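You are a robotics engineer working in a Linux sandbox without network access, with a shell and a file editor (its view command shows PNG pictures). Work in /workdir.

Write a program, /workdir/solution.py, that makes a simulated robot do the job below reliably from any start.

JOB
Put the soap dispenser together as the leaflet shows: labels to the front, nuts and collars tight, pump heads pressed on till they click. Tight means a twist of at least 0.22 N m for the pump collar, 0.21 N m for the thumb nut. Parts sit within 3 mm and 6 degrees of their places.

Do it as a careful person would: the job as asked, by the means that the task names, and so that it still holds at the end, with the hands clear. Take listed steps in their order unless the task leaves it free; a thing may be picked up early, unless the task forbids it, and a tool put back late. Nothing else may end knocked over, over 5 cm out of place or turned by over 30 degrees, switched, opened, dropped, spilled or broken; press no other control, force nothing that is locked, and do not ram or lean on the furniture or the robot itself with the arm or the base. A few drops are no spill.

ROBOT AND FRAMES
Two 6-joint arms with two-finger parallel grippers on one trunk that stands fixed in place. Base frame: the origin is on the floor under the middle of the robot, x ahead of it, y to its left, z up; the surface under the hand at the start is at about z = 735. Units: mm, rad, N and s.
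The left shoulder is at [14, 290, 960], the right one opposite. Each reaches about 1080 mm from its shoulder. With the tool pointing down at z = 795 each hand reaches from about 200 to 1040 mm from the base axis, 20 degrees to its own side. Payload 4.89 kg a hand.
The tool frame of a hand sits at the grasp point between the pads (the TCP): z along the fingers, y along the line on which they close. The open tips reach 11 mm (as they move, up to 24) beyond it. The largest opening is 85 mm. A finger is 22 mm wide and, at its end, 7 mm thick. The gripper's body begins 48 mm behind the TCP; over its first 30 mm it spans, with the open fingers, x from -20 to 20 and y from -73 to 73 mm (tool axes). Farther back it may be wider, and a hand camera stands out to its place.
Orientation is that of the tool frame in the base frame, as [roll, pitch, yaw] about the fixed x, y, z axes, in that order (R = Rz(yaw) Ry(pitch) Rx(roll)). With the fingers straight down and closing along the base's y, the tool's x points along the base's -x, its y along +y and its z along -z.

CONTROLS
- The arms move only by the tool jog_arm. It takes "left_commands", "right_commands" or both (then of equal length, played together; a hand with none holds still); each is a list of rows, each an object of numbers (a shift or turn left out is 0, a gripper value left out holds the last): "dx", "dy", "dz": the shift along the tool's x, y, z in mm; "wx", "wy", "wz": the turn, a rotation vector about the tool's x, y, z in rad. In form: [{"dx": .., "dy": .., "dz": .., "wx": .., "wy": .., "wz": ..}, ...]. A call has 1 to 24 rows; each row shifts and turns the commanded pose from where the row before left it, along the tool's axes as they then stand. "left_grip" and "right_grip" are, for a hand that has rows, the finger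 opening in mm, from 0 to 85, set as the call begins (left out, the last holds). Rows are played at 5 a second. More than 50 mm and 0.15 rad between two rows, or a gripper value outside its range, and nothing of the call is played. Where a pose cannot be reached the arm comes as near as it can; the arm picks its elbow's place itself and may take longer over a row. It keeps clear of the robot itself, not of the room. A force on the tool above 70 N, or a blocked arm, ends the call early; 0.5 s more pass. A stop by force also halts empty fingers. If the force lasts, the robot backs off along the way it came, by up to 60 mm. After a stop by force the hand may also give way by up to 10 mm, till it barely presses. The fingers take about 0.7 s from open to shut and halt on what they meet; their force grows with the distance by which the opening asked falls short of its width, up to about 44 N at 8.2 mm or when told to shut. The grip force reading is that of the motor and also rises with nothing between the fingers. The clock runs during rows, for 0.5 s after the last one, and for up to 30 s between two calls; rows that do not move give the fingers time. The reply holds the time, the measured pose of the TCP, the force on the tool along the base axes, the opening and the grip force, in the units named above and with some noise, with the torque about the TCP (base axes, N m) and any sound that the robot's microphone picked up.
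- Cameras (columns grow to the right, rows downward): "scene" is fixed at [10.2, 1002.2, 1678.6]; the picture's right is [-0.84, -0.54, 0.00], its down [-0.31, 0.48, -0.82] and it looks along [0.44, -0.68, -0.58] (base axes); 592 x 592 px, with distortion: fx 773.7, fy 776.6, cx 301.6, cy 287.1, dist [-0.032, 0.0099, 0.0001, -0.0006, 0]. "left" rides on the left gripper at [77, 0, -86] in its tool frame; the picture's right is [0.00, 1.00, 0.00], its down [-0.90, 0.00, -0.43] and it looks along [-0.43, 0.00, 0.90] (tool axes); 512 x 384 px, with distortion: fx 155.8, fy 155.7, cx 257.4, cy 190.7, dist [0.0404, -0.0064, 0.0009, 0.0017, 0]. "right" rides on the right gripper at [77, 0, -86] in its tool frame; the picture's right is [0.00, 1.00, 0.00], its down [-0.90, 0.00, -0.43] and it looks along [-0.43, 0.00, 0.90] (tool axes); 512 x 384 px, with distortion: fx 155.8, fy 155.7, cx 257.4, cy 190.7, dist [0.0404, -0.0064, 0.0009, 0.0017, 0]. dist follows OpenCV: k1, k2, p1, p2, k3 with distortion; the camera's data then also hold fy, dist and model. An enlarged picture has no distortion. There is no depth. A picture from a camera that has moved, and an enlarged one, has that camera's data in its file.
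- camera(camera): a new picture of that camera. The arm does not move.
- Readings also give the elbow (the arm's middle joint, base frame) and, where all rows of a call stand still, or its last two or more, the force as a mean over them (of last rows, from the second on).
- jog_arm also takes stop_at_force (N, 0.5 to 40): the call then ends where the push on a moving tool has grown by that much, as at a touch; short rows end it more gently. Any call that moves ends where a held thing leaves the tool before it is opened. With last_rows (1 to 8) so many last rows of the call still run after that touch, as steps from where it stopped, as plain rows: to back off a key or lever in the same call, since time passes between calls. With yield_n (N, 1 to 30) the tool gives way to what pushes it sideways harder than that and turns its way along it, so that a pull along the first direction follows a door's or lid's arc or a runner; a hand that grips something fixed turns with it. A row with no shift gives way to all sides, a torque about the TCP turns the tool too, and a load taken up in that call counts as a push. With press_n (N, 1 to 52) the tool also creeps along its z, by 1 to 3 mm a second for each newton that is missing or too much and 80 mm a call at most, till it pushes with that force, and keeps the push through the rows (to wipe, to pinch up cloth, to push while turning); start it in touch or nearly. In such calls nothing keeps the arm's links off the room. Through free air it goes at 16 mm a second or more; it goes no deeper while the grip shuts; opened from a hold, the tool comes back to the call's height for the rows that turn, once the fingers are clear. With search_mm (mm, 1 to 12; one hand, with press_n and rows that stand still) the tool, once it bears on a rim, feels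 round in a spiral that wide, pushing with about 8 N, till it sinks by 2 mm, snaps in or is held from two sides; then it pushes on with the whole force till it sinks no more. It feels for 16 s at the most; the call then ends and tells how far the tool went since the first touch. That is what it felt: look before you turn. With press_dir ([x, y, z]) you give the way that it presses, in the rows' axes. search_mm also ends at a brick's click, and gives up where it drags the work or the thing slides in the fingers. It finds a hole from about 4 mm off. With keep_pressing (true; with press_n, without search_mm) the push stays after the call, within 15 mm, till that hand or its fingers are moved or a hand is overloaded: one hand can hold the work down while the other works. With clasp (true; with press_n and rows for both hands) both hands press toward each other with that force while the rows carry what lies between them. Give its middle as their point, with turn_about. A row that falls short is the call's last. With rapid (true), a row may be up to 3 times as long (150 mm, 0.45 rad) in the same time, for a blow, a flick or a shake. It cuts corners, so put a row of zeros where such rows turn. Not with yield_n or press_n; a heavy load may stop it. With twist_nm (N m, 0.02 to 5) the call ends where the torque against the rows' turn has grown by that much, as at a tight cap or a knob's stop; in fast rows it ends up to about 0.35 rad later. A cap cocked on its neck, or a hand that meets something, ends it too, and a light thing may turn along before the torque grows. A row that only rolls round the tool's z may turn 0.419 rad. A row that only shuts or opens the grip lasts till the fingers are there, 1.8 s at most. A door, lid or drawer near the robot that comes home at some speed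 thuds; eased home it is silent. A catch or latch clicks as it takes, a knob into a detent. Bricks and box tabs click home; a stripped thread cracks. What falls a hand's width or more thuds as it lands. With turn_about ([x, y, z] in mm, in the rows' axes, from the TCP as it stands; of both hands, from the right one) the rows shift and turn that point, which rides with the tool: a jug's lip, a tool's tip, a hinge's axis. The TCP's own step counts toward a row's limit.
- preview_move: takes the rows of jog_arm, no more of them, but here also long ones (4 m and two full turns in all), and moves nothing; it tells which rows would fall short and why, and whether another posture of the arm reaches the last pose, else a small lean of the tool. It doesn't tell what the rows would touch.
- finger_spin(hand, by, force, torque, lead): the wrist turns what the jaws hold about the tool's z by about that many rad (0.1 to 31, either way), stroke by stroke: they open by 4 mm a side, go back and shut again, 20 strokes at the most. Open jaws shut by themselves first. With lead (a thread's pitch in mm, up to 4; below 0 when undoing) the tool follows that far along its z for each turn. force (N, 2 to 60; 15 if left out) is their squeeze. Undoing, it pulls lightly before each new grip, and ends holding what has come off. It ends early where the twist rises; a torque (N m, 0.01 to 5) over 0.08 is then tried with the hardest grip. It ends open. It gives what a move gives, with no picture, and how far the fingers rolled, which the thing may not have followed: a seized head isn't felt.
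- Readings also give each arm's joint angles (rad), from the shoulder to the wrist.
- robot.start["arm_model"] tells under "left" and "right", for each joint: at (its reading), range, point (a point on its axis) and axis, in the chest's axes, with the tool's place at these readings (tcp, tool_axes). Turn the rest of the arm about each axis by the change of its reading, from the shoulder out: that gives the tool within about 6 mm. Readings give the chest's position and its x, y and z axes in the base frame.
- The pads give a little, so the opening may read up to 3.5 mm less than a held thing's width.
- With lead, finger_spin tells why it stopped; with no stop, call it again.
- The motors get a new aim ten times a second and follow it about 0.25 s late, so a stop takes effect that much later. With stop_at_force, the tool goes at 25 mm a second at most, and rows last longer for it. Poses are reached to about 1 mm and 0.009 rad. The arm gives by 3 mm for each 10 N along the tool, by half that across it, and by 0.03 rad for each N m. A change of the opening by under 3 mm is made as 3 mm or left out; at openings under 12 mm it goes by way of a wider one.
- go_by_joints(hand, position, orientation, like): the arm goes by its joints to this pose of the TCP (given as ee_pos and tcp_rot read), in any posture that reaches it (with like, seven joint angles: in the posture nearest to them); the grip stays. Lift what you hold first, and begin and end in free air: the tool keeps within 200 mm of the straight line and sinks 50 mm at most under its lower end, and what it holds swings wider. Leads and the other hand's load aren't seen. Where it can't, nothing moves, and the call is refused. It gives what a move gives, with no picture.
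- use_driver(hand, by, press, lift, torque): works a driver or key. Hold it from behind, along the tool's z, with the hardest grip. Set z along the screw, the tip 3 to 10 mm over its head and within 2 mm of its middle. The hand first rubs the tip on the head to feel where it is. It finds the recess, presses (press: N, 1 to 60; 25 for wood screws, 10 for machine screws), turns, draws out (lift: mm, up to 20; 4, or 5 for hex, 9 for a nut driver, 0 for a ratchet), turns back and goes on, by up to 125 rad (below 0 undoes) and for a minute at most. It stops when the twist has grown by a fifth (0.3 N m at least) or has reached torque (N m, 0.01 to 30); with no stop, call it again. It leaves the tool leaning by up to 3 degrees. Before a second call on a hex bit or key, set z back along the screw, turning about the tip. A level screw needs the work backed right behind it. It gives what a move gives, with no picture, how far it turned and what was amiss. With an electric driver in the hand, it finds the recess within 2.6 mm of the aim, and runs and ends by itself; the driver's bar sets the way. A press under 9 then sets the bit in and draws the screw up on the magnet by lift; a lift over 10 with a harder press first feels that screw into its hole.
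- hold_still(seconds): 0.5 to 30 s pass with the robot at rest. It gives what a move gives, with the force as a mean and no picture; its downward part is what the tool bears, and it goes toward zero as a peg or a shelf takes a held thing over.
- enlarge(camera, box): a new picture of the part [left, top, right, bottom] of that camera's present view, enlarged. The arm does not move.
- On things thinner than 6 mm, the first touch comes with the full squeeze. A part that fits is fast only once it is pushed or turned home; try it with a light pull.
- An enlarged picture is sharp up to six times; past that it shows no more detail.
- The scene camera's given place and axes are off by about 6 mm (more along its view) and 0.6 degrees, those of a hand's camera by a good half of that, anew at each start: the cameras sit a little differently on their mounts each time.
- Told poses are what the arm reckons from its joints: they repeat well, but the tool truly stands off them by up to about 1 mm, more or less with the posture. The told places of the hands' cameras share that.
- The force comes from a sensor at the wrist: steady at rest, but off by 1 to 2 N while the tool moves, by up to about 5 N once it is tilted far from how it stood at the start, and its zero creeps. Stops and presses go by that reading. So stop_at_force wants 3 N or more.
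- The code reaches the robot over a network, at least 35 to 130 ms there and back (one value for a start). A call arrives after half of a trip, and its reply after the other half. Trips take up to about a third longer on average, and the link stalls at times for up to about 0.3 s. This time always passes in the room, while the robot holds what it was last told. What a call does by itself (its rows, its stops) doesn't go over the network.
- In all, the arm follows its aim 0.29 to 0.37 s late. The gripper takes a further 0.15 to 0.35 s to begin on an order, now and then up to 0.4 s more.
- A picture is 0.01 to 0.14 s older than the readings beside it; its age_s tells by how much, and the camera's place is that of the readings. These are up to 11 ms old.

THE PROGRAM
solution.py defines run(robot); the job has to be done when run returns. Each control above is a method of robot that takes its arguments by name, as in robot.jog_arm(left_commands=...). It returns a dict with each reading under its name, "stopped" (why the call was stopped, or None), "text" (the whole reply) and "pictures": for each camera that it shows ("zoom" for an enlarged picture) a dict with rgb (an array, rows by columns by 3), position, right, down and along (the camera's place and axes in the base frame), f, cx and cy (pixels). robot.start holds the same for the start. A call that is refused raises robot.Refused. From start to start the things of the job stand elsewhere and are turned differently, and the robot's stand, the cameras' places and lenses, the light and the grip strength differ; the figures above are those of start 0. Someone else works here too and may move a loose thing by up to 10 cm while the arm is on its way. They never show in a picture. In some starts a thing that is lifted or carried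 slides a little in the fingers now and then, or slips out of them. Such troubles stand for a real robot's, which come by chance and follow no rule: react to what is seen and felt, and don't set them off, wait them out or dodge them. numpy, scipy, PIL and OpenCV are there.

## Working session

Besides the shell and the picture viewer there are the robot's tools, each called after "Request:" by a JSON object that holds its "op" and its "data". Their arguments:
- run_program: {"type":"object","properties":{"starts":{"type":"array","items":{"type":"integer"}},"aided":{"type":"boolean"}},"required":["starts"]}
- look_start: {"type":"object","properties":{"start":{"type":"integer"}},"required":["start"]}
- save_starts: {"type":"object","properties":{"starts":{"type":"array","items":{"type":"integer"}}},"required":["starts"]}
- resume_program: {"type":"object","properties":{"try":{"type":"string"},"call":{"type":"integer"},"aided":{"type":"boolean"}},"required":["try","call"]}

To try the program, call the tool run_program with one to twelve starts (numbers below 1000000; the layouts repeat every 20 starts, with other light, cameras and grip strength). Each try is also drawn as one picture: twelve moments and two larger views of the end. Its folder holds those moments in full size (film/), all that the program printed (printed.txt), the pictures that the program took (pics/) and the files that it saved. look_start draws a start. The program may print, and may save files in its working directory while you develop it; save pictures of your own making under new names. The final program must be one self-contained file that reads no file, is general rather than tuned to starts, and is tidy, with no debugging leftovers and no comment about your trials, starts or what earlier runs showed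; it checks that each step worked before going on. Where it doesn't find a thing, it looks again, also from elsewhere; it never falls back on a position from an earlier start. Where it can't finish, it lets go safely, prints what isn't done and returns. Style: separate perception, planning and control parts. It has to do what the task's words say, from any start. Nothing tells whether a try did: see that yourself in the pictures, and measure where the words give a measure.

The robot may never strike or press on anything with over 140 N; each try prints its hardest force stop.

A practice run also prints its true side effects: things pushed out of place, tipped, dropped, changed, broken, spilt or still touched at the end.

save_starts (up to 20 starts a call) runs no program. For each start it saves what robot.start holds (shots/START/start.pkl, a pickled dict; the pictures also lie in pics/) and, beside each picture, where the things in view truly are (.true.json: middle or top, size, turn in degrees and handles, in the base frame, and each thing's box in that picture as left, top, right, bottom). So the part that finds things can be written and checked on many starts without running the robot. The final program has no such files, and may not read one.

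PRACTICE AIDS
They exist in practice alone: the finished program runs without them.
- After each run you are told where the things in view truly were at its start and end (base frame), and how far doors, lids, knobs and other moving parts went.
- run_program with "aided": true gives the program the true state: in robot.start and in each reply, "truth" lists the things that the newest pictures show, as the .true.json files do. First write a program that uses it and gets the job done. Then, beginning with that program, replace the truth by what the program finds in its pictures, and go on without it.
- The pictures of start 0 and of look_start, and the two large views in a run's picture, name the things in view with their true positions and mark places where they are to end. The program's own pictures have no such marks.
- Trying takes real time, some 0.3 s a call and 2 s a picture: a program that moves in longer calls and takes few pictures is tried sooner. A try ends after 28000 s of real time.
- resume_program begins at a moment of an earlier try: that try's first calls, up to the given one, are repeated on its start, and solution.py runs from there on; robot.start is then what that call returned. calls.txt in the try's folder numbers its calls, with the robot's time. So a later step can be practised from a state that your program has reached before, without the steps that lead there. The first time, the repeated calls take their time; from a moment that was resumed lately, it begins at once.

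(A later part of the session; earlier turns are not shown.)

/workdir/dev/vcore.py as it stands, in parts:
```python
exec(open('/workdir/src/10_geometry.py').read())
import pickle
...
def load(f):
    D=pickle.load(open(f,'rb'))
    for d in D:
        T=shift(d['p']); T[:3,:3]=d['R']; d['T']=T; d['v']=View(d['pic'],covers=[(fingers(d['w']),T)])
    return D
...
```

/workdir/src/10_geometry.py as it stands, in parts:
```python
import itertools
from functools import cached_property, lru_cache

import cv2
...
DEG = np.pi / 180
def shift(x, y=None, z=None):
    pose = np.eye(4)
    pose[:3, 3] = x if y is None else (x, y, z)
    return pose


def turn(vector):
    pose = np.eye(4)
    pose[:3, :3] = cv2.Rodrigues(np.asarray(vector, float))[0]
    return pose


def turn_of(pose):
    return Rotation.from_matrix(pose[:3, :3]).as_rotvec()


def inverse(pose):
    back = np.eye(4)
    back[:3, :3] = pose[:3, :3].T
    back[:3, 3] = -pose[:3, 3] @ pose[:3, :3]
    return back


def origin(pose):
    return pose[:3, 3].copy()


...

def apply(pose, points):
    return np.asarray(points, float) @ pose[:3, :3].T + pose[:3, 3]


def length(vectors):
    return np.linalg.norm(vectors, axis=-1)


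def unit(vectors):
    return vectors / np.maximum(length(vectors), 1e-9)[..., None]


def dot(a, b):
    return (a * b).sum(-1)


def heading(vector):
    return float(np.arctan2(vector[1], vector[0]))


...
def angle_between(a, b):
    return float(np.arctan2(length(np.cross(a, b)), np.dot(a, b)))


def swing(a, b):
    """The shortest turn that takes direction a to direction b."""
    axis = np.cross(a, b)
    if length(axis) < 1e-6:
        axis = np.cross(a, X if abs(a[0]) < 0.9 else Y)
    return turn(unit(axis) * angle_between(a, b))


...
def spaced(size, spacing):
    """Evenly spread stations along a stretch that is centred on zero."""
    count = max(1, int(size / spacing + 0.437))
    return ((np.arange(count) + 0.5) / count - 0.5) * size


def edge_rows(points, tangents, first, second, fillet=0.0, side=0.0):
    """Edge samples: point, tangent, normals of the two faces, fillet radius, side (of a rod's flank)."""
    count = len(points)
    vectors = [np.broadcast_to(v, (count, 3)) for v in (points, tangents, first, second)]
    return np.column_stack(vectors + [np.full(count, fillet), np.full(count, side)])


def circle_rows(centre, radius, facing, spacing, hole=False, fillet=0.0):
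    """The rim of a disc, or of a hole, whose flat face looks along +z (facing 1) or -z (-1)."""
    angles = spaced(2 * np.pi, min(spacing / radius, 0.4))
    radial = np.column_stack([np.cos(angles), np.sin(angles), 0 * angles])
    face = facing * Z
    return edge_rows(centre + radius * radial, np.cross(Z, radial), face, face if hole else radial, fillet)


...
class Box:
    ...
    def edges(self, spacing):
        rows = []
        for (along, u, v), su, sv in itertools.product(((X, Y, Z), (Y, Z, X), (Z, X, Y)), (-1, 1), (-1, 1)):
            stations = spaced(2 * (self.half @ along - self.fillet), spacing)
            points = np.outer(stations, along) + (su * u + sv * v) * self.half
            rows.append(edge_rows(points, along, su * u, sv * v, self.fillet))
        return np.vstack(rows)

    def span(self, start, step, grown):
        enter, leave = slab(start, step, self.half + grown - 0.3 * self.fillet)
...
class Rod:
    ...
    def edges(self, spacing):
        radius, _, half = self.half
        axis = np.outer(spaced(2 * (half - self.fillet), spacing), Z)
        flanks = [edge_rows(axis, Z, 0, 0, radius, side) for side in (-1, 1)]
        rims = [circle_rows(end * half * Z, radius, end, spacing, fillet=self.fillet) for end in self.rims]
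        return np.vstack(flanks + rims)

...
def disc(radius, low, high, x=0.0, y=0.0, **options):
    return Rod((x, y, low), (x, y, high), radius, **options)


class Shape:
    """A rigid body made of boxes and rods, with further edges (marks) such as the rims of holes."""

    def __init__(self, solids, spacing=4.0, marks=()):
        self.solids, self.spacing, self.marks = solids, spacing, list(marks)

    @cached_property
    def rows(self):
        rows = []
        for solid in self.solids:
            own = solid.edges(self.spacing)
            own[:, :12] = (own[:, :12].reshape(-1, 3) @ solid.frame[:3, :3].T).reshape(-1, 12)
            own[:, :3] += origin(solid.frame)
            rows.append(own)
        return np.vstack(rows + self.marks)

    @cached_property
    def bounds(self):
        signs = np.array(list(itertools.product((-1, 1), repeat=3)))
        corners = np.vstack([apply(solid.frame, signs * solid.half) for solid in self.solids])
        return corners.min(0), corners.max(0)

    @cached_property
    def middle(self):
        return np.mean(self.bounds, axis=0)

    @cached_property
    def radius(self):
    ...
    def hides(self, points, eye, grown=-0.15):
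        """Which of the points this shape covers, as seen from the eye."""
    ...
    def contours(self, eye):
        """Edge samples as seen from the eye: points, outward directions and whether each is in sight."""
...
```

View /workdir/viz/a.png

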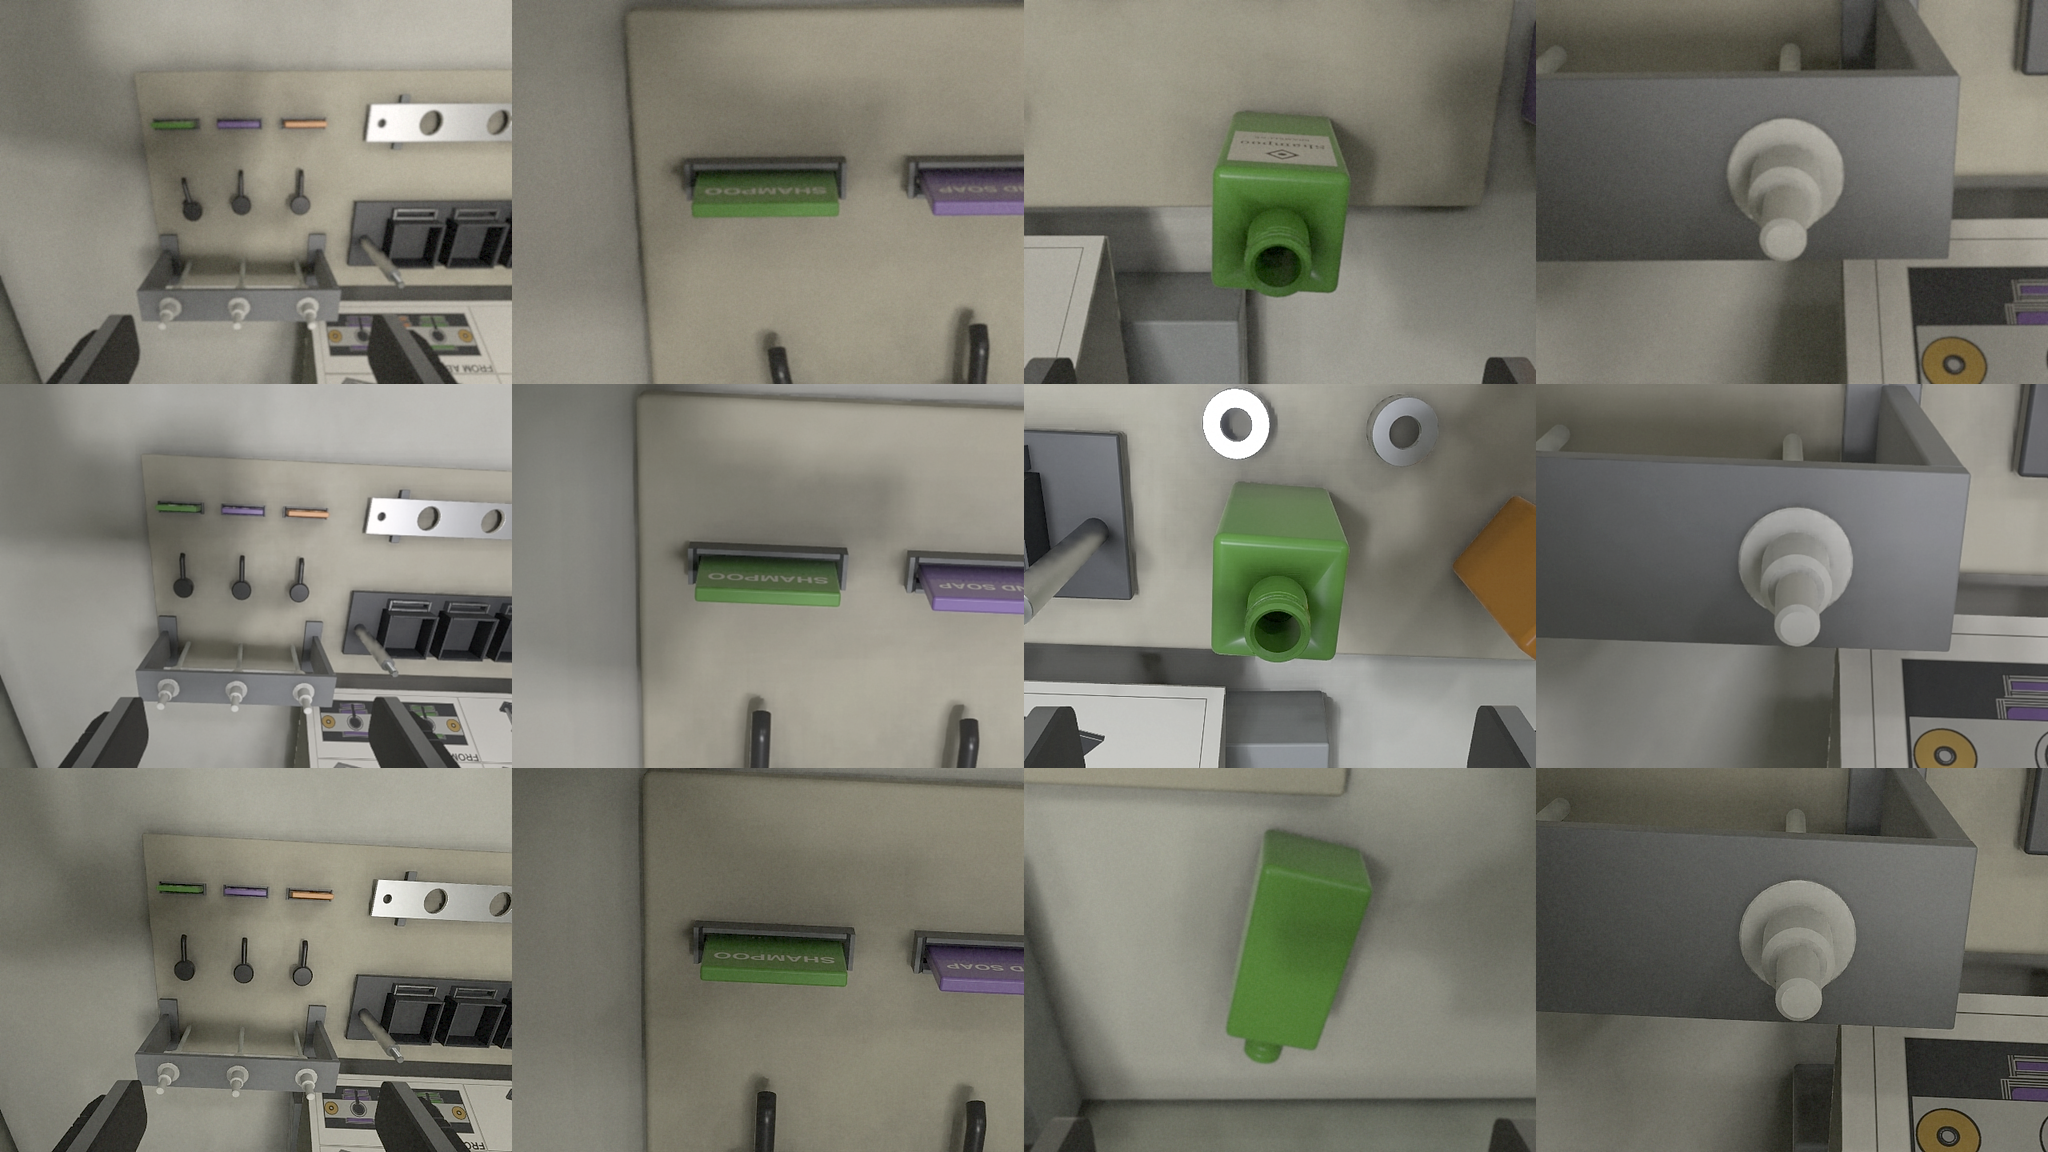

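```bash
cd /workdir && grep -h -A4 "Shape(" dev/meas[2-6].py | cut -c1-330 | grep -E "Shape|Box|disc|Rod" | head -30
```

```text
    return Shape([Box((0,0,2.5),(300,40,5))],5,marks)
    return Shape([Box((0,0,2.5),(300,40,5))],5,marks)
    S=[Box((0,oy,t/2),(L,W,t),1.0)]
    return Shape(S,4)
BAR=Shape([Box((0,0,2.5),(300,40,5))],5,marks)
run('bottle',lambda w,h,f,r,H,ri,lw,l0,l1:Shape([Box((0,0,h/2),(w,w,h),f),disc(r,h,H,rims=(1,)),rect(-w/2-.1,lw,l0,l1)],3,[circle_rows(np.array([0,0,H-1]),ri,1,2,hole=True)]),'w h f r H ri lw l0 l1',[54,108,3,13,133,9,44,48,98],shift(725,199,746.5)@B,[26,27,19,21],[26,27])
run('collar',lambda r,h,ri:Shape([disc(r,0,h,fillet=.01),disc(r-.7,0,h)],2,[circle_rows(h*Z,ri,1,2,hole=True)]),'r h ri',[17,20,8],shift(634,284,746.5)@B,[29,30,33],[30])
run('nut',lambda r,h,ri,h0,r0:Shape([disc(r,h0,h),disc(r0,0,h0)],2,[circle_rows(h*Z,ri,1,2,hole=True)]),'r h ri h0 r0',[14,16,4.5,4,9],shift(549,325,746.5)@B,[30,32,33],[33])
run('tag',lambda w,t,h:Shape([Box((0,0,h/2),(w,t,h),.8)],2),'w t h',[46,5,34],shift(553,-315,746.5)@B,[42,43,46],[42])
run('head',lambda r,h,h0,r0,nz,nl,nr,ey,ez:Shape([disc(r,h0,h,fillet=1.5),disc(r0,0,h0),Rod((0,-12,nz),(0,-nl,nz),nr,rims=()),Rod((0,-nl,nz),(0,-ey,ez),nr,rims=(1,))],2),'r h h0 r0 nz nl nr ey ez',[13,23,11,9,17,34,3.5,41,11],shift(647,-314,746.5)@B,[43,45,46],[45,46])
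run('pump',lambda fr,f0,f1,r1,h1,r2,h2,r3,h3,r4:Shape([disc(fr,f0,f1),disc(r1,f1,h1),disc(r2,h1,h2),disc(r3,h3,f0,rims=()),disc(r4,0,h3-10)],2),'fr f0 f1 r1 h1 r2 h2 r3 h3 r4',[12,118,120,7,134,4,153,7,88,2.5],shift(733,-314,750.5)@B,[48,49,50,46],[48,49,50])
    return Shape([Box((0,(y0+y1)/2,-6),(bw,y1-y0,12),2),Box((rx,ry,123-rt/2),(rl,rw,rt))]+[Box((rx+s*lx,ry,62),(lt,lw,110)) for s in (-1,1)],6)
```

```bash
cd /workdir && python3 - <<'E'
s=open('src/10_geometry.py').read()
s=s.replace("""import itertools
from functools import cached_property, lru_cache
""",'''"""Puts the soap dispenser together as its leaflet shows."""

import copy
import itertools
from dataclasses import dataclass
from functools import cached_property, lru_cache
from typing import NamedTuple
''')
s=s.replace('''def edge_rows(''','''def lattice(reach, step, axes=(X, Y)):
    """Offsets on a square grid, out to that distance in the plane of two axes."""
    line = np.arange(-int(reach / step), int(reach / step) + 1) * step
    cells = np.stack(np.meshgrid(line, line), -1).reshape(-1, 2)
    return cells[length(cells) <= reach] @ np.array(axes)


def edge_rows(''')
s=s.replace('''def apply(pose''','''def turned(pose, vector, pivot):
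    """The pose turned about a point."""
    return shift(pivot) @ turn(vector) @ shift(-pivot) @ pose


def apply(pose''')
s=s.replace('''def circle_rows(''','''def moved_rows(pose, rows):
    rows = rows.copy()
    rows[:, :12] = (rows[:, :12].reshape(-1, 3) @ pose[:3, :3].T).reshape(-1, 12)
    rows[:, :3] += origin(pose)
    return rows


def circle_rows(''')
s=s.replace('''        rows = []
        for solid in self.solids:
            own = solid.edges(self.spacing)
            own[:, :12] = (own[:, :12].reshape(-1, 3) @ solid.frame[:3, :3].T).reshape(-1, 12)
            own[:, :3] += origin(solid.frame)
            rows.append(own)
        return np.vstack(rows + self.marks)
''','''        return np.vstack([moved_rows(s.frame, s.edges(self.spacing)) for s in self.solids] + self.marks)
''')
s=s.replace('''    @cached_property
    def rows(self):''','''    def joined(self, other, pose):
        """This shape with another one fixed to it at that pose."""
        added = [copy.copy(solid) for solid in other.solids]
        for solid in added:
            solid.frame = pose @ solid.frame
        return Shape(self.solids + added, self.spacing, self.marks + [moved_rows(pose, m) for m in other.marks])

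    @cached_property
    def rows(self):''')
s=s.replace('''    @cached_property
    def bounds(self):
        signs = np.array(list(itertools.product((-1, 1), repeat=3)))
        corners = np.vstack([apply(solid.frame, signs * solid.half) for solid in self.solids])
        return corners.min(0), corners.max(0)

    @cached_property
    def middle(self):
        return np.mean(self.bounds, axis=0)

    @cached_property
    def radius(self):
        return float(length(self.bounds[1] - self.middle))
''','''    @property
    def points(self):
        return self.rows[:, :3]

    @cached_property
    def middle(self):
        return (self.points.min(0) + self.points.max(0)) / 2

    @cached_property
    def radius(self):
        return float(length(self.points - self.middle).max())
''')
open('src/10_geometry.py','w').write(s)
E
cat > src/20_kit.py <<'E'
# =============================================================================
# The kit: what the parts look like, how they may be held and where they belong.
# A part's frame has its origin under the part, z up and -y to the front.
# =============================================================================

TABLE = 735.0
BOARD = TABLE + 12
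DOWN = turn(np.pi * Y)
COLUMNS = (-78, 0, 78)
POSTS = (-135, 135)
STORES = (225, 300, 375)
COLOURS = ("green", "orange", "purple")
ALL_ROUND = tuple(range(0, 360, 15))
LEANS = (0, -15, 15, -30, 30, -45, 45)


def fingertip(opening):
    """How far the fingertips reach beyond the tool's origin."""
    return np.sqrt(57.15 ** 2 - (opening / 2 - 4.9) ** 2) - 32.7


class Grasp(NamedTuple):
    tool: np.ndarray  # in the part's frame
    width: float
    cost: float


def grasps(width, tips, sides, tilts, advance=0.0, cost=0.0):
    """Grasps from several sides and tilts (degrees) whose fingers keep to the room they take when held straight."""
    found = []
    for side, tilt in itertools.product(np.radians(sides), np.radians(tilts)):
        sin, cos = np.sin(tilt), np.cos(tilt)
        corner = shift(-np.sign(sin) * (11 * (1 - abs(cos)) + advance), 0, np.sign(cos) * 11 * abs(sin))
        tool = shift(tips) @ turn(side * Z) @ corner @ turn(tilt * Y) @ DOWN @ shift(-fingertip(width) * Z)
        found.append(Grasp(tool, width, cost))
    return found


@dataclass(frozen=True, eq=False)
class Kind:
    name: str
    shape: Shape
    grain: float = 1.6       # step in which its outline is looked for
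    looks_alike: int = 1     # turns about z that leave its shape the same; 0 if it is round
    face: tuple = None       # middle, width and height of the print that marks its front
    ups: tuple = (Z,)        # own directions that point up in the ways it can rest
    nests: tuple = ()        # places on the bench that are made to hold it
    grasps: tuple = ()
    entry: float = 0.0       # height over its seat at which it begins to go in
    proud: float = 0.0       # height over its seat at which it rests before it is fastened
    pitch: float = 0.0       # of its thread
    torque: float = 0.0      # N m that make it tight


def bench_shape():
    solids = [Box((0, 85, -6), (840, 280, 12)), Box((300, 180, 120), (222, 40, 6))]
    solids += [Box((x, 180, 58), (16, 40, 117)) for x in (197, 403)]
    solids += [Box((x, 180, 3), (24, 76, 6)) for x in (197, 403)]
    solids += [Box((x, 0, 4), (54, 13, 8)) for x in STORES]
    solids += [Box((x, 0, 5), (8, 60, 10)) for x in (-110, 110)]
    solids += [disc(3.5, 0, 10, x, 95, rims=()) for x in STORES]
    return Shape(solids, 10)


def stand_shape():
    solids = [Box((0, -5, 6), (304, 94, 12), 1.0)]
    solids += [Box((x, 0, 27), (61.5, 61.5, 30)) for x in COLUMNS]
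    solids += [Box((x, -38.8, 18), (53.6, 12.6, 12)) for x in COLUMNS]
    solids += [disc(7.5, 12, 117.5, x) for x in POSTS] + [disc(4, 117.5, 138, x, fillet=1) for x in POSTS]
    return Shape(solids, 5)


def hole(radius, height, x=0.0, facing=1):
    return circle_rows(np.array([x, 0, height]), radius, facing, 2.5, hole=True)


SURROUNDINGS = Shape([  # table, wall, leaflet and its easel, in the bench's frame
    Box((0, 0, -112), (3000, 3000, 200)), Box((0, 560, 300), (3000, 200, 1000)),
    Box((0, 299, 180), (424, 12, 304), lean=(-0.507, 0, 0)), Box((0, 338, 16), (524, 190, 56))])

BENCH = Kind("bench", bench_shape(), grain=5)
STAND = Kind("stand", stand_shape(), grain=4.5)
TAG = Kind(
    "name tag", Shape([Box((0, 0, 17), (46, 5, 34))], 2), looks_alike=2, face=((0, -2.5, 22), 38, 9),
    ups=(Y,), nests=tuple((x, 0, 0) for x in STORES), entry=12,
    grasps=grasps(46, (0, -5, 16), (90, 270), LEANS) + grasps(46, (0, 0, 9), (90, 270), (-45, 45), -9.5, 2))
BOTTLE = Kind(
    "bottle", Shape([Box((0, 0, 52.5), (54, 54, 105), 4.8), disc(11.9, 105, 133, rims=(1,))], 3, [hole(9, 133)]),
    grain=3.5, looks_alike=4, face=((0, -27, 72), 36, 38), ups=(Z, Y), entry=30,
    grasps=grasps(24, (0, 0, 110), ALL_ROUND, LEANS)
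    + grasps(54, (0, 0, 62), (0, 90, 180, 270), (-55, -45, -35, 35, 45, 55), 8, 1))
BAR = Kind(
    "lock bar", Shape([Box((0, 0, 2.5), (300, 40, 5))], 5,
                      [hole(13.7, 5, x) for x in COLUMNS] + [hole(4.8, 5, x) for x in POSTS]),
    grain=4.5, looks_alike=2, nests=((0, 0, 10),), entry=27.5,
    grasps=grasps(40, (0, 0, -6), (0, 180), (0, -15, 15, -30, 30))
    + grasps(40, (0, 0, 1), (0, 180), (0,), cost=2))
NUT = Kind(
    "thumb nut", Shape([disc(14, 4, 16), disc(8.7, 0, 4)], 2, [hole(4.5, 16), hole(4.5, 0, facing=-1)]),
    looks_alike=0, ups=(Z, -Z, X), entry=15.5, proud=8, pitch=1.25, torque=0.21,
    grasps=grasps(28, (0, 0, 5), ALL_ROUND, LEANS) + grasps(28, (0, 0, 14), ALL_ROUND, (-135, 135)))
COLLAR = Kind(
    "pump collar", Shape([disc(17, 0, 20)], 2, [hole(8, 20), hole(12.5, 0, facing=-1)]),
    looks_alike=0, ups=(Z, -Z, X), entry=34, proud=8.7, pitch=2.8, torque=0.22,
    grasps=grasps(34, (0, 0, 3), ALL_ROUND, LEANS) + grasps(34, (0, 0, 17), ALL_ROUND, (-135, 135)))
PUMP = Kind(
    "dip pump", Shape([disc(3, 0, 84, rims=(-1,)), disc(7.5, 88, 119, rims=()), disc(12, 119, 120.5),
                       disc(7, 120.5, 136), disc(4, 136, 154)], 2),
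    looks_alike=0, ups=((0.997, 0, 0.075),), nests=tuple((x, 180, 4) for x in STORES), entry=119,
    grasps=grasps(14, (0, 0, 122.5), ALL_ROUND, LEANS, -1))
HEAD = Kind(
    "pump head", Shape([disc(13, 11.7, 23, fillet=1.5), disc(8.5, 0, 11.7, rims=(-1,)),
                        Rod((0, -12, 18.2), (0, -35.8, 18.2), 3.4, rims=()),
                        Rod((0, -35.8, 18.2), (0, -41, 11.4), 3.4, rims=(1,))], 2),
    ups=(Z, -Z, (0.909, 0.211, 0.359), (-0.909, 0.211, 0.359)), entry=12, proud=4,
    grasps=grasps(26, (0, 0, 10), [side + off for side in (90, 270) for off in (0, -15, 15, -30, 30)], LEANS)
    + grasps(26, (0, 0, 21), ALL_ROUND, (-135, 135)))


class Seat(NamedTuple):
    kind: Kind
    tint: str
    place: tuple  # in the stand's frame


LEAFLET = (
    [Seat(TAG, tint, (x, -38.9, 12)) for tint, x in zip(COLOURS, COLUMNS)],
    [Seat(BOTTLE, tint, (x, 0, 12)) for tint, x in zip(COLOURS, COLUMNS)],
    [Seat(BAR, "", (0, 0, 117.7))],
    [Seat(NUT, "", (x, 0, 122.7)) for x in POSTS],
    [Seat(PUMP, "", (x, 0, 26.5)) for x in COLUMNS],
    [Seat(COLLAR, "", (x, 0, 131)) for x in COLUMNS],
    [Seat(HEAD, "black", (x, 0, 169)) for x in COLUMNS],
)


@lru_cache
def hand_shape(opening):
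    """The hand as far as it blocks its own camera's view."""
    tip, half = fingertip(opening), opening / 2
    pads = [Box((0, side * (half + 6.5), tip - 20), (24, 15, 43)) for side in (-1, 1)]
    links = [Box((0, side * (half + 25), tip - 65), (42, 54, 66)) for side in (-1, 1)]
    return Shape(pads + links + [Box((0, 0, -70), (44, 90, 70))])


@lru_cache
def hand_balls(opening):
    """Points and balls (x, y, z, radius) that cover the hand."""
    tip, half = fingertip(opening), opening / 2
    profile = ((0, 0), (7, 0), (13.5, 4), (13.5, 12), (13.5, 22), (13.5, 32), (0, 8), (0, 16), (0, 24))
    balls = [(x, half + out, tip - up, 0) for x in np.linspace(-11, 11, 5) for out, up in profile]
    balls += [(x, y, z, 15) for x in (-6, 6) for y, z in np.linspace((half + 14, tip - 44), (52, -68), 4)]
    balls += [(0, 22, -72, 23), (-38, 10, -95, 25)]
    balls += [(x, -y, z, radius) for x, y, z, radius in balls]
    balls += [(0, 0, -72, 23), (84, 0, -91, 23), (60, 0, -103, 14)] + [(0, 0, z, 45) for z in range(-112, -290, -35)]
    return np.array(balls)
E
cat > src/30_vision.py <<'E'
# =============================================================================
# Perception: outlines of the shapes are matched to the edges in the pictures
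# =============================================================================

HUES = {"green": (70, 150, 0.25), "orange": (8, 42, 0.33), "purple": (240, 300, 0.18)}  # from, to, least saturation
FLAT = (20, 20, 0.01, 1e-5, 1e-5, 0.3)  # how freely a fit may shift and turn a thing, by axis
FREE = (20, 20, 20, 0.3, 0.3, 0.3)


class Body(NamedTuple):
    shape: Shape
    pose: np.ndarray

    @property
    def middle(self):
        return apply(self.pose, self.shape.middle)


class Match(NamedTuple):
    score: float
    pose: np.ndarray


def sample(image, pixels, way=cv2.INTER_LINEAR):
    return cv2.remap(image, np.ascontiguousarray(pixels, np.float32), None, way)


class View:
    """An undistorted picture, the place it was taken from and the bodies that ride in front of the camera."""

    def __init__(self, picture, mount, grey, blinds):
        self.rgb, self.focal = picture["rgb"], picture["f"]
        self.centre = np.array([picture["cx"], picture["cy"]]) - 0.5
        axes = Rotation.from_matrix(np.column_stack([picture[axis] for axis in ("right", "down", "along")]))
        self.pose = shift(picture["position"]) @ turn(axes.as_rotvec()) @ mount
        self.grey = np.percentile(self.rgb[:len(self.rgb) // 2], 60, axis=(0, 1)) if grey is None else grey
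        self.blinds, self.fields = blinds, {}

    @cached_property
    def balanced(self):
        return (self.rgb / self.grey).astype(np.float32)

    @cached_property
    def hsv(self):
        return cv2.cvtColor(cv2.GaussianBlur(self.balanced, (0, 0), 1.0), cv2.COLOR_RGB2HSV)

    def tinted(self, tint):
        hue, saturation, value = cv2.split(self.hsv)
        if tint == "black":
            return (value < 0.6) & (saturation < 0.4)
        low, high, least = HUES[tint]
        return (hue > low) & (hue < high) & (saturation > least) & (saturation * value > 0.1)

    def slopes(self, blur):
        """Colour gradients along the columns and rows, in units of the picture's grain."""
        smooth = cv2.GaussianBlur(np.sqrt(self.balanced + 0.15), (0, 0), blur)
        across, down = cv2.Sobel(smooth, cv2.CV_32F, 1, 0), cv2.Sobel(smooth, cv2.CV_32F, 0, 1)
        grain = float(np.sqrt(np.median((across[::4, ::4] ** 2 + down[::4, ::4] ** 2).sum(-1)))) + 0.02 / blur
        return across / grain, down / grain

    @cached_property
    def sharp_slopes(self):
        return self.slopes(1.0)

    def field(self, blur, tint):
        """Edge directions as doubled angles, of length one on a clear edge next to that tint."""
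        blur = float(1.3 ** round(np.log(max(blur, 1.0)) / np.log(1.3)))
        if (blur, tint) not in self.fields:
            across, down = self.slopes(blur)
            field = np.dstack([dot(across, across) - dot(down, down), 2 * dot(across, down)])
            energy = length(field)
            field /= (np.maximum(energy, cv2.GaussianBlur(energy, (0, 0), 1.5 * blur)) + 4)[..., None]
            if tint:
                size = int(2 * blur + 2) * 2 + 1
                field *= cv2.dilate(self.tinted(tint).astype(np.uint8), np.ones((size, size), np.uint8))[..., None]
            self.fields[blur, tint] = field
        return self.fields[blur, tint]

    def project(self, points):
        local = apply(inverse(self.pose), points)
        return local[..., :2] / np.maximum(local[..., 2:], 1) * self.focal + self.centre

    def scale(self, points):
        """Pixels to a millimetre at those points."""
        return self.focal / np.maximum((points - origin(self.pose)) @ self.pose[:3, 2], 30)

    def sees(self, points, covers=()):
        pixels, eye = self.project(points), origin(self.pose)
        seen = (pixels > 3).all(-1) & (pixels < np.array(self.rgb.shape[1::-1]) - 4).all(-1)
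        rays = unit(points - eye)
        for cover in (*self.blinds, *covers):
            near = seen & (length(np.cross(rays, cover.middle - eye)) < cover.shape.radius)
            if near.any():
                back = inverse(cover.pose)
                seen[near] = ~cover.shape.hides(apply(back, points[near]), apply(back, eye), -0.6)
        return seen

    def outline(self, body, covers=None):
        """Contour points, their outward directions, and the share of the contour that the covers leave in sight."""
        points, outward, shown = body.shape.contours(apply(inverse(body.pose), origin(self.pose)))
        points, outward = apply(body.pose, points[shown]), outward[shown] @ body.pose[:3, :3].T
        seen = np.ones(len(points), bool) if covers is None else self.sees(points, covers)
        return points[seen], outward[seen], seen.sum() / max(len(seen), 1)

    def agreement(self, points, outward, offsets, field):
        """How well the edges follow an outline, for each of several shifts of it."""
        axes = self.pose[:3, :3]
        cos, sin = unit((outward @ axes)[:, :2]).T
        local = apply(inverse(self.pose), points).astype(np.float32) + (offsets @ axes).astype(np.float32)[:, None]
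        pixels = local[..., :2] * (np.float32(self.focal) / np.maximum(local[..., 2:], 1))
        found = sample(field, pixels + self.centre.astype(np.float32)).reshape(len(offsets), -1)
        return found @ np.column_stack([cos ** 2 - sin ** 2, 2 * cos * sin]).ravel().astype(np.float32) / len(points)

    def score(self, body, tint="", covers=()):
        """From 0 to 1, how clearly the picture shows that body."""
        points, outward, share = self.outline(body, covers)
        if len(points) < 8:
            return 0.0
        field = self.field(0.3 * np.median(self.scale(points)), tint)
        return float(self.agreement(points, outward, np.zeros((1, 3)), field)[0] * min(1, share / 0.3))

    def pulls(self, body, covers, reach):
        """Per contour point: its place, pixels gained per mm moved, pixels to the nearest edge, and a weight."""
        points, outward, _ = self.outline(body, covers)
        if not len(points):
            return points, outward, np.zeros(0), np.zeros(0)
        normals, scale = (outward @ self.pose[:3, :3])[:, :2], self.scale(points)
        span = np.ceil(max(2.0, reach * np.median(scale)))
        steps = np.arange(-span - 0.5, span + 0.6, 0.5)
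        pixels = self.project(points)[:, None] + unit(normals)[:, None] * steps[:, None]
        strength = length(sum(sample(s, pixels) * n[:, None, None] for s, n in zip(self.sharp_slopes, unit(normals).T)))
        before, here, after = strength[:, :-2], strength[:, 1:-1], strength[:, 2:]
        merit = np.sqrt(here) * ((here > before) & (here >= after)) * np.exp(-0.5 * (steps[1:-1] / span) ** 2)
        best = np.arange(len(points)), merit.argmax(1)
        before, here, after, valid = before[best], here[best], after[best], merit[best] > 0
        offsets = steps[1:-1][best[1]] + valid * 0.25 * (before - after) / np.minimum(before - 2 * here + after, -1e-6)
        return points, outward * (scale / length(normals))[:, None], offsets, valid * here ** 2 / (here ** 2 + 12)

    def print_on(self, kind, pose, covers):
        """How much paler than the rest of it a part's front is where its print belongs; None if out of sight."""
        middle, width, height = kind.face
        spots = apply(pose, [middle + x * X + z * Z for x in spaced(width, 1.0) for z in spaced(height, 1.0)])
        seen = self.sees(spots, covers)
        if seen.mean() < 0.6 or unit(origin(self.pose) - spots.mean(0)) @ -pose[:3, 1] < 0.25:
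            return None
        return sample(self.hsv, self.project(spots[seen])[None])[0, :, 1]


def robust_step(rows, offsets, weights, state, freedom):
    """The change of state that best explains the offsets, with little heed to stray ones."""
    step, prior = np.zeros(len(state)), 1 / np.square(freedom)
    for tolerance in np.geomspace(max(np.abs(offsets).max(initial=0), 1), 1, 6):
        trust = weights / (1 + ((offsets - rows @ step) / tolerance) ** 2) ** 2
        step = np.linalg.solve(rows.T @ (rows * trust[:, None]) + np.diag(prior),
                               rows.T @ (trust * offsets) - prior * state)
    return step


def twist_rows(points, gains, pivot, axes):
    return np.hstack([gains @ axes, np.cross(points - pivot, gains) @ axes])


def twisted(body, twist, axes=np.eye(3)):
    return Body(body.shape, shift(axes @ twist[:3]) @ turned(body.pose, axes @ twist[3:], body.middle))


def refine(views, body, reach, covers=(), freedom=FLAT, axes=np.eye(3)):
    """The pose, within reach of the body's, at which its outline lies on the edges."""
    state, moved = np.zeros(6), body
    for share in (1, 0.7, 0.5, 0.3, 0.2, 0.15):
        pulls = [view.pulls(moved, covers, share * reach) for view in views]
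        points, gains, offsets, weights = (np.concatenate(column) for column in zip(*pulls))
        state += robust_step(twist_rows(points, gains, moved.middle, axes), offsets, weights, state, freedom)
        moved = twisted(body, state, axes)
    return moved.pose


def calibrate(views, body):
    """How the camera sits on its mount, and where the body lies, so that all views agree. Corrects the views."""
    freedom = np.r_[FLAT, 6, 6, 6, 0.008, 0.008, 0.008]
    told, state, moved = [view.pose for view in views], np.zeros(12), body
    for reach in (14, 11, 8, 6, 4, 3, 2, 1.5, 1, 0.7, 0.5):
        blocks = []
        for view in views:
            points, gains, offsets, weights = view.pulls(moved, (), reach)
            by_mount = -twist_rows(points, gains, origin(view.pose), view.pose[:3, :3])
            blocks.append((np.hstack([twist_rows(points, gains, moved.middle, np.eye(3)), by_mount]), offsets, weights))
        state += robust_step(*(np.concatenate(column) for column in zip(*blocks)), state, freedom)
        moved, mount = twisted(body, state[:6]), shift(state[6:9]) @ turn(state[9:])
        for view, pose in zip(views, told):
            view.pose = pose @ mount
    return mount, moved.pose


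def yaws_of(kind, pose, reach=np.pi):
    """The turns about the vertical that have to be tried to find a part that rests like that."""
    upright = abs(pose[2, 2]) > 0.98
    if upright and not kind.looks_alike:
        return [0.0]
    arms = (kind.shape.points - kind.shape.middle) @ pose[:2, :3].T
    reach = min(reach, np.pi / kind.looks_alike) if upright else reach
    count = int(np.ceil(reach * length(arms).max() / (1.5 * kind.grain)))
    return np.arange(-count, count + 1) * reach / max(count, 1)


def sweep(view, shape, grain, tint, poses, offsets, covers=None):
    """For each of the poses, the shift among the offsets at which the picture shows the shape best."""
    matches = []
    for pose in poses:
        points, outward, _ = view.outline(Body(shape, pose), covers)
        if len(points) >= 8:
            some = np.linspace(0, len(points) - 1, min(len(points), 90)).astype(int)
            field = view.field(0.5 * grain * np.median(view.scale(points)), tint)
            scores = view.agreement(points[some], outward[some], offsets, field)
            matches.append(Match(float(scores.max()), shift(offsets[scores.argmax()]) @ pose))
    return matches


def distinct(matches, count, apart):
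    """The best few matches that differ from each other."""
    kept = []
    for match in sorted(matches, key=lambda m: -m.score):
        if len(kept) == count:
            break
        if all(length(origin(match.pose - other.pose)) > apart or abs(match.pose - other.pose)[:3, :3].max() > 0.3
               for other in kept):
            kept.append(match)
    return kept


def polish(view, shape, grain, tint, matches, covers, count=3, **options):
    """The best matches, refined and scored afresh, best first."""
    poses = [refine([view], Body(shape, m.pose), 1.5 * grain, covers, **options)
             for m in distinct(matches, count, 2 * grain)]
    return distinct([Match(view.score(Body(shape, pose), tint, covers), pose) for pose in poses], count, grain)


def find_near(view, kind, tint, body, covers, reach, yaw_reach):
    """The best match for a body that may have slid and turned on what it rests on."""
    poses = [turned(body.pose, yaw * Z, body.middle) for yaw in yaws_of(kind, body.pose, yaw_reach)]
    matches = sweep(view, body.shape, kind.grain, tint, poses, lattice(reach, kind.grain), covers)
    return polish(view, body.shape, kind.grain, tint, [Match(1, body.pose)] + matches, covers)[0]


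def resting(kind, up):
    """The part resting on the plane z = 0 with that own direction up, its middle over the origin."""
    pose = swing(unit(np.asarray(up, float)), Z)
    middle = apply(pose, kind.shape.middle)
    return shift(-middle[0], -middle[1], -apply(pose, kind.shape.points)[:, 2].min()) @ pose


def find_anywhere(view, kind, tint, ups, spots, covers, count=10):
    """The best matches for a part that rests on any of the spots."""
    spots = spots[view.sees(spots + kind.shape.radius / 3 * Z)]
    near_tint = cv2.distanceTransform((~view.tinted(tint)).astype(np.uint8), cv2.DIST_L2, 3) if tint else None
    matches = []
    for rest in (resting(kind, up) for up in ups):
        likely = spots
        if tint:
            middles = spots + apply(rest, kind.shape.middle)
            columns, rows = np.clip(view.project(middles), 0, np.array(near_tint.shape[::-1]) - 1).astype(int).T
            likely = spots[near_tint[rows, columns] < 0.25 * min(kind.shape.radius, 100) * view.scale(middles)]
        poses = [turn(yaw * Z) @ rest for yaw in yaws_of(kind, rest)]
        tiles = np.floor(likely[:, :2] / (60 + 0.5 * kind.shape.radius)) @ (1, 1000)
        for tile in np.unique(tiles):
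            inside = likely[tiles == tile]
            centre = inside.mean(0)
            found = sweep(view, kind.shape, kind.grain, tint, [shift(centre) @ p for p in poses], inside - centre)
            matches += distinct(found, 3, 2 * kind.grain)
    return polish(view, kind.shape, kind.grain, tint, matches, covers, count)
E
cat > dev/lib.py <<'E'
import glob,pickle,time,sys
for _f in sorted(glob.glob('/workdir/src/*.py')): exec(compile(open(_f).read(),_f,'exec'))
np.set_printoptions(precision=2,suppress=True,linewidth=200)
def draw(v,items,z=1,g=.7,covers=(),text=''):
    im=cv2.resize((255*(v.rgb[:,:,::-1]/255.)**g).astype(np.uint8),None,fx=z,fy=z,interpolation=cv2.INTER_CUBIC)
    for b in items:
        P,o,_=v.outline(b,covers)
        for p in v.project(P): cv2.circle(im,tuple(np.round(((p+.5)*z-.5)*16).astype(int)),10,(0,0,255),-1,cv2.LINE_AA,4)
    if text: cv2.putText(im,text,(4,14),0,.45,(255,0,0),1,cv2.LINE_AA)
    return im
def mont(ims,name,cols=3):
    ims=list(ims)
    while len(ims)%cols: ims.append(ims[0]*0)
    cv2.imwrite(name,np.vstack([np.hstack(ims[i:i+cols]) for i in range(0,len(ims),cols)]))
def pp(T): return '(%.1f %.1f %.1f | yaw %.1f tilt %.1f)'%(*origin(T),heading(T[:3,0])/DEG,angle_between(T[:3,2],Z)/DEG)
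E
cat > dev/t1.py <<'E'
exec(open('/workdir/dev/lib.py').read())
def mk(d,mount=np.eye(4),grey=None):
    T=shift(d['p']); T[:3,:3]=d['R']
    return View(d['pic'],mount,grey,[Body(hand_shape(round(d['w'])),T)])
if __name__=='__main__':
  out={}
  for s in (100,101,108,110,114,115):
    D=pickle.load(open(f'runs/013_start{s}/data.pkl','rb')); T=pickle.load(open(f'runs/013_start{s}/truth.pkl','rb'))
    print(s,[(t['centre'],t['yaw']) for t in T if 'bar' in t['name']])
    for side in ('left','right'):
        v=mk([d for d in D if d['tag']=='first' and d['side']==side][0]); grey=v.grey
        t=time.time()
        m=find_anywhere(v,BAR,'',(Z,),lattice(350,BAR.grain)+(580,0,BOARD+10),())
        print(' ',side,grey,[round(x.score,2) for x in m[:4]],pp(m[0].pose),round(time.time()-t,1))
        V=[mk(d,grey=grey) for d in D if d['tag']=='cal' and d['side']==side]
        t=time.time();M,P=calibrate(V,Body(BAR.shape,m[0].pose))
        print('   ',origin(M),turn_of(M)/DEG,pp(P),np.array([v.score(Body(BAR.shape,P)) for v in V]),round(time.time()-t,1))
        print('   ',[ (origin(refine([v],Body(BAR.shape,P),3))-origin(P))[:2] for v in V])
        out[s,side]=M,grey,P
  pickle.dump(out,open('dev/cal.pkl','wb'))
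E
python3 dev/t1.py | sed 's/array//g'
```

```text
100 [([518.0, -78.0, 759.0], -90.0)]
  left [117. 114.  99.] [0.7, 0.7, 0.39, 0.38] (521.0 -83.1 757.0 | yaw 90.4 tilt 0.0) 4.3
    [ 0.6  -4.29  3.07] [0.18 0.08 0.12] (518.2 -78.4 757.0 | yaw 90.2 tilt 0.0) [0.79 0.87 0.82 0.85 0.72 0.66] 0.3
    [([-0.09, -0.13]), ([-0.06, -0.2 ]), ([-0.02,  0.11]), ([-0.07,  0.04]), ([0.39, 0.02]), ([-0.5 ,  0.17])]
  right [136. 131. 116.] [0.88, 0.88, 0.54, 0.54] (515.7 -78.8 757.0 | yaw 90.5 tilt 0.0) 4.2
    [2.39 1.21 3.18] [ 0.26 -0.18  0.05] (518.1 -78.4 757.0 | yaw 90.3 tilt 0.0) [0.79 0.85 0.81 0.85 0.7  0.63] 0.3
    [([0.31, 0.03]), ([-0.17,  0.34]), ([ 0.15, -0.46]), ([-0.1 ,  0.22]), ([ 0.22, -0.13]), ([-0.73,  0.03])]
101 [([660.0, 18.0, 759.0], -90.0), ([660.0, 19.0, 759.0], -90.0)]
  left [141. 141. 131.] [0.87, 0.87, 0.55, 0.55] (661.8 15.9 757.0 | yaw 90.3 tilt 0.0) 3.7
    [-1.74  1.62 -2.26] [0.25 0.41 0.36] (660.3 18.2 757.0 | yaw 90.0 tilt 0.0) [0.83 0.94 0.8  0.89 0.76 0.7 ] 0.3
    [([-0.09, -0.01]), ([ 0.02, -0.01]), ([-0.  ,  0.09]), ([-0.05, -0.03]), ([0.08, 0.1 ]), ([ 0.17, -0.19])]
  right [115. 123. 119.] [0.84, 0.84, 0.53, 0.53] (659.6 17.3 757.0 | yaw -90.5 tilt 0.0) 3.4
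    [ 1.26 -0.19  4.89] [-0.1   0.29 -0.35] (660.0 18.9 757.0 | yaw -90.1 tilt 0.0) [0.69 0.9  0.84 0.85 0.68 0.65] 0.2
    [([ 0.04, -0.84]), ([-0.  , -0.02]), ([-0.09,  0.02]), ([0.04, 0.3 ]), ([-0.03, -0.18]), ([0.71, 0.2 ])]
108 [([553.0, 63.0, 759.0], -91.0)]
  left [150. 146. 131.] [0.88, 0.88, 0.58, 0.58] (550.5 64.6 757.0 | yaw -91.3 tilt 0.0) 3.3
    [-0.06  4.41  0.94] [ 0.39 -0.19  0.02] (552.4 62.1 757.0 | yaw -91.5 tilt 0.0) [0.78 0.91 0.8  0.88 0.74 0.68] 0.2
    [([-0.14, -0.16]), ([-0.02, -0.2 ]), ([0.  , 0.31]), ([-0.1 ,  0.07]), ([ 0.11, -0.41]), ([0.05, 0.19])]
  right [142. 138. 123.] [0.64, 0.64, 0.45, 0.45] (553.4 59.4 757.0 | yaw 88.8 tilt 0.0) 3.4
    [-1.3   0.58 -7.73] [-0.24  0.09  0.16] (553.1 62.6 757.0 | yaw 88.6 tilt 0.0) [0.78 0.83 0.86 0.86 0.68 0.64] 0.3
    [([0.04, 0.19]), ([ 0.08, -0.02]), ([ 0.14, -0.31]), ([ 0.01, -0.14]), ([-0.03,  0.02]), ([-0.23,  0.17])]
110 [([520.0, -12.0, 759.0], -93.0)]
  left [129. 130. 121.] [0.88, 0.88, 0.55, 0.55] (515.8 -16.3 757.0 | yaw -92.7 tilt 0.0) 4.0
    [1.21 0.53 0.69] [-0.32  0.37  0.06] (520.5 -11.6 757.0 | yaw -92.6 tilt 0.0) [0.81 0.92 0.85 0.86 0.76 0.71] 0.2
    [([-0.08, -0.26]), ([-0.03, -0.01]), ([0.14, 0.21]), ([-0.04,  0.09]), ([0.16, 0.14]), ([-0.16, -0.27])]
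  right [130. 128. 118.] [0.87, 0.86, 0.48, 0.44] (522.2 -13.3 757.0 | yaw -92.5 tilt 0.0) 3.5
    [-0.17  1.21 -0.5 ] [0.41 0.2  0.01] (520.5 -11.6 757.0 | yaw -92.5 tilt 0.0) [0.78 0.86 0.86 0.87 0.71 0.69] 0.2
    [([0.06, 0.14]), ([ 0.  , -0.11]), ([ 0.02, -0.33]), ([-0.06,  0.09]), ([ 0.11, -0.12]), ([-0.02,  0.38])]
114 [([652.0, 133.0, 759.0], -88.0)]
  left [130. 124. 109.] [0.89, 0.89, 0.58, 0.58] (649.2 130.4 757.0 | yaw 92.0 tilt 0.0) 4.1
    [ 2.22  3.65 -1.98] [0.1  0.08 0.25] (651.9 132.9 757.0 | yaw 91.6 tilt 0.0) [0.81 0.92 0.8  0.88 0.74 0.69] 0.3
    [([-0.24, -0.17]), ([ 0.01, -0.07]), ([-0.07, -0.06]), ([0.11, 0.04]), ([0.08, 0.24]), ([0.19, 0.21])]
  right [135. 131. 115.] [0.71, 0.71, 0.51, 0.51] (656.9 136.6 757.0 | yaw -88.4 tilt 0.0) 4.2
    [-0.51 -3.01  4.55] [ 0.26  0.25 -0.21] (651.4 133.3 757.0 | yaw -88.1 tilt 0.0) [0.77 0.82 0.86 0.84 0.7  0.71] 0.3
    [([0.  , 0.19]), ([0.13, 0.05]), ([0.05, 0.09]), ([ 0.08, -0.06]), ([-0.16, -0.36]), ([ 0.18, -0.05])]
115 [([576.0, 71.0, 759.0], -93.0)]
  left [128. 126. 110.] [0.88, 0.88, 0.58, 0.58] (579.6 75.2 757.0 | yaw 87.6 tilt 0.0) 4.0
    [ 0.11 -2.94  0.56] [ 0.21 -0.37 -0.02] (576.1 72.8 757.0 | yaw 87.5 tilt 0.0) [0.8  0.92 0.81 0.84 0.67 0.64] 0.3
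    [([-0.02, -0.37]), ([ 0.13, -0.35]), ([0.28, 0.27]), ([-0.29,  0.07]), ([-0.44,  0.4 ]), ([ 0.52, -0.36])]
  right [110. 107.  91.] [0.71, 0.71, 0.42, 0.4] (576.3 78.0 757.0 | yaw -92.8 tilt 0.0) 4.1
    [0.46 1.75 3.74] [ 0.34 -0.3  -0.32] (576.0 72.0 757.0 | yaw -92.6 tilt 0.0) [0.8  0.82 0.86 0.81 0.73 0.68] 0.3
    [([0.1 , 0.01]), ([-0.41, -0.2 ]), ([ 0.02, -0.14]), ([-0.08,  0.34]), ([0.13, 0.01]), ([0.39, 0.06])]
```

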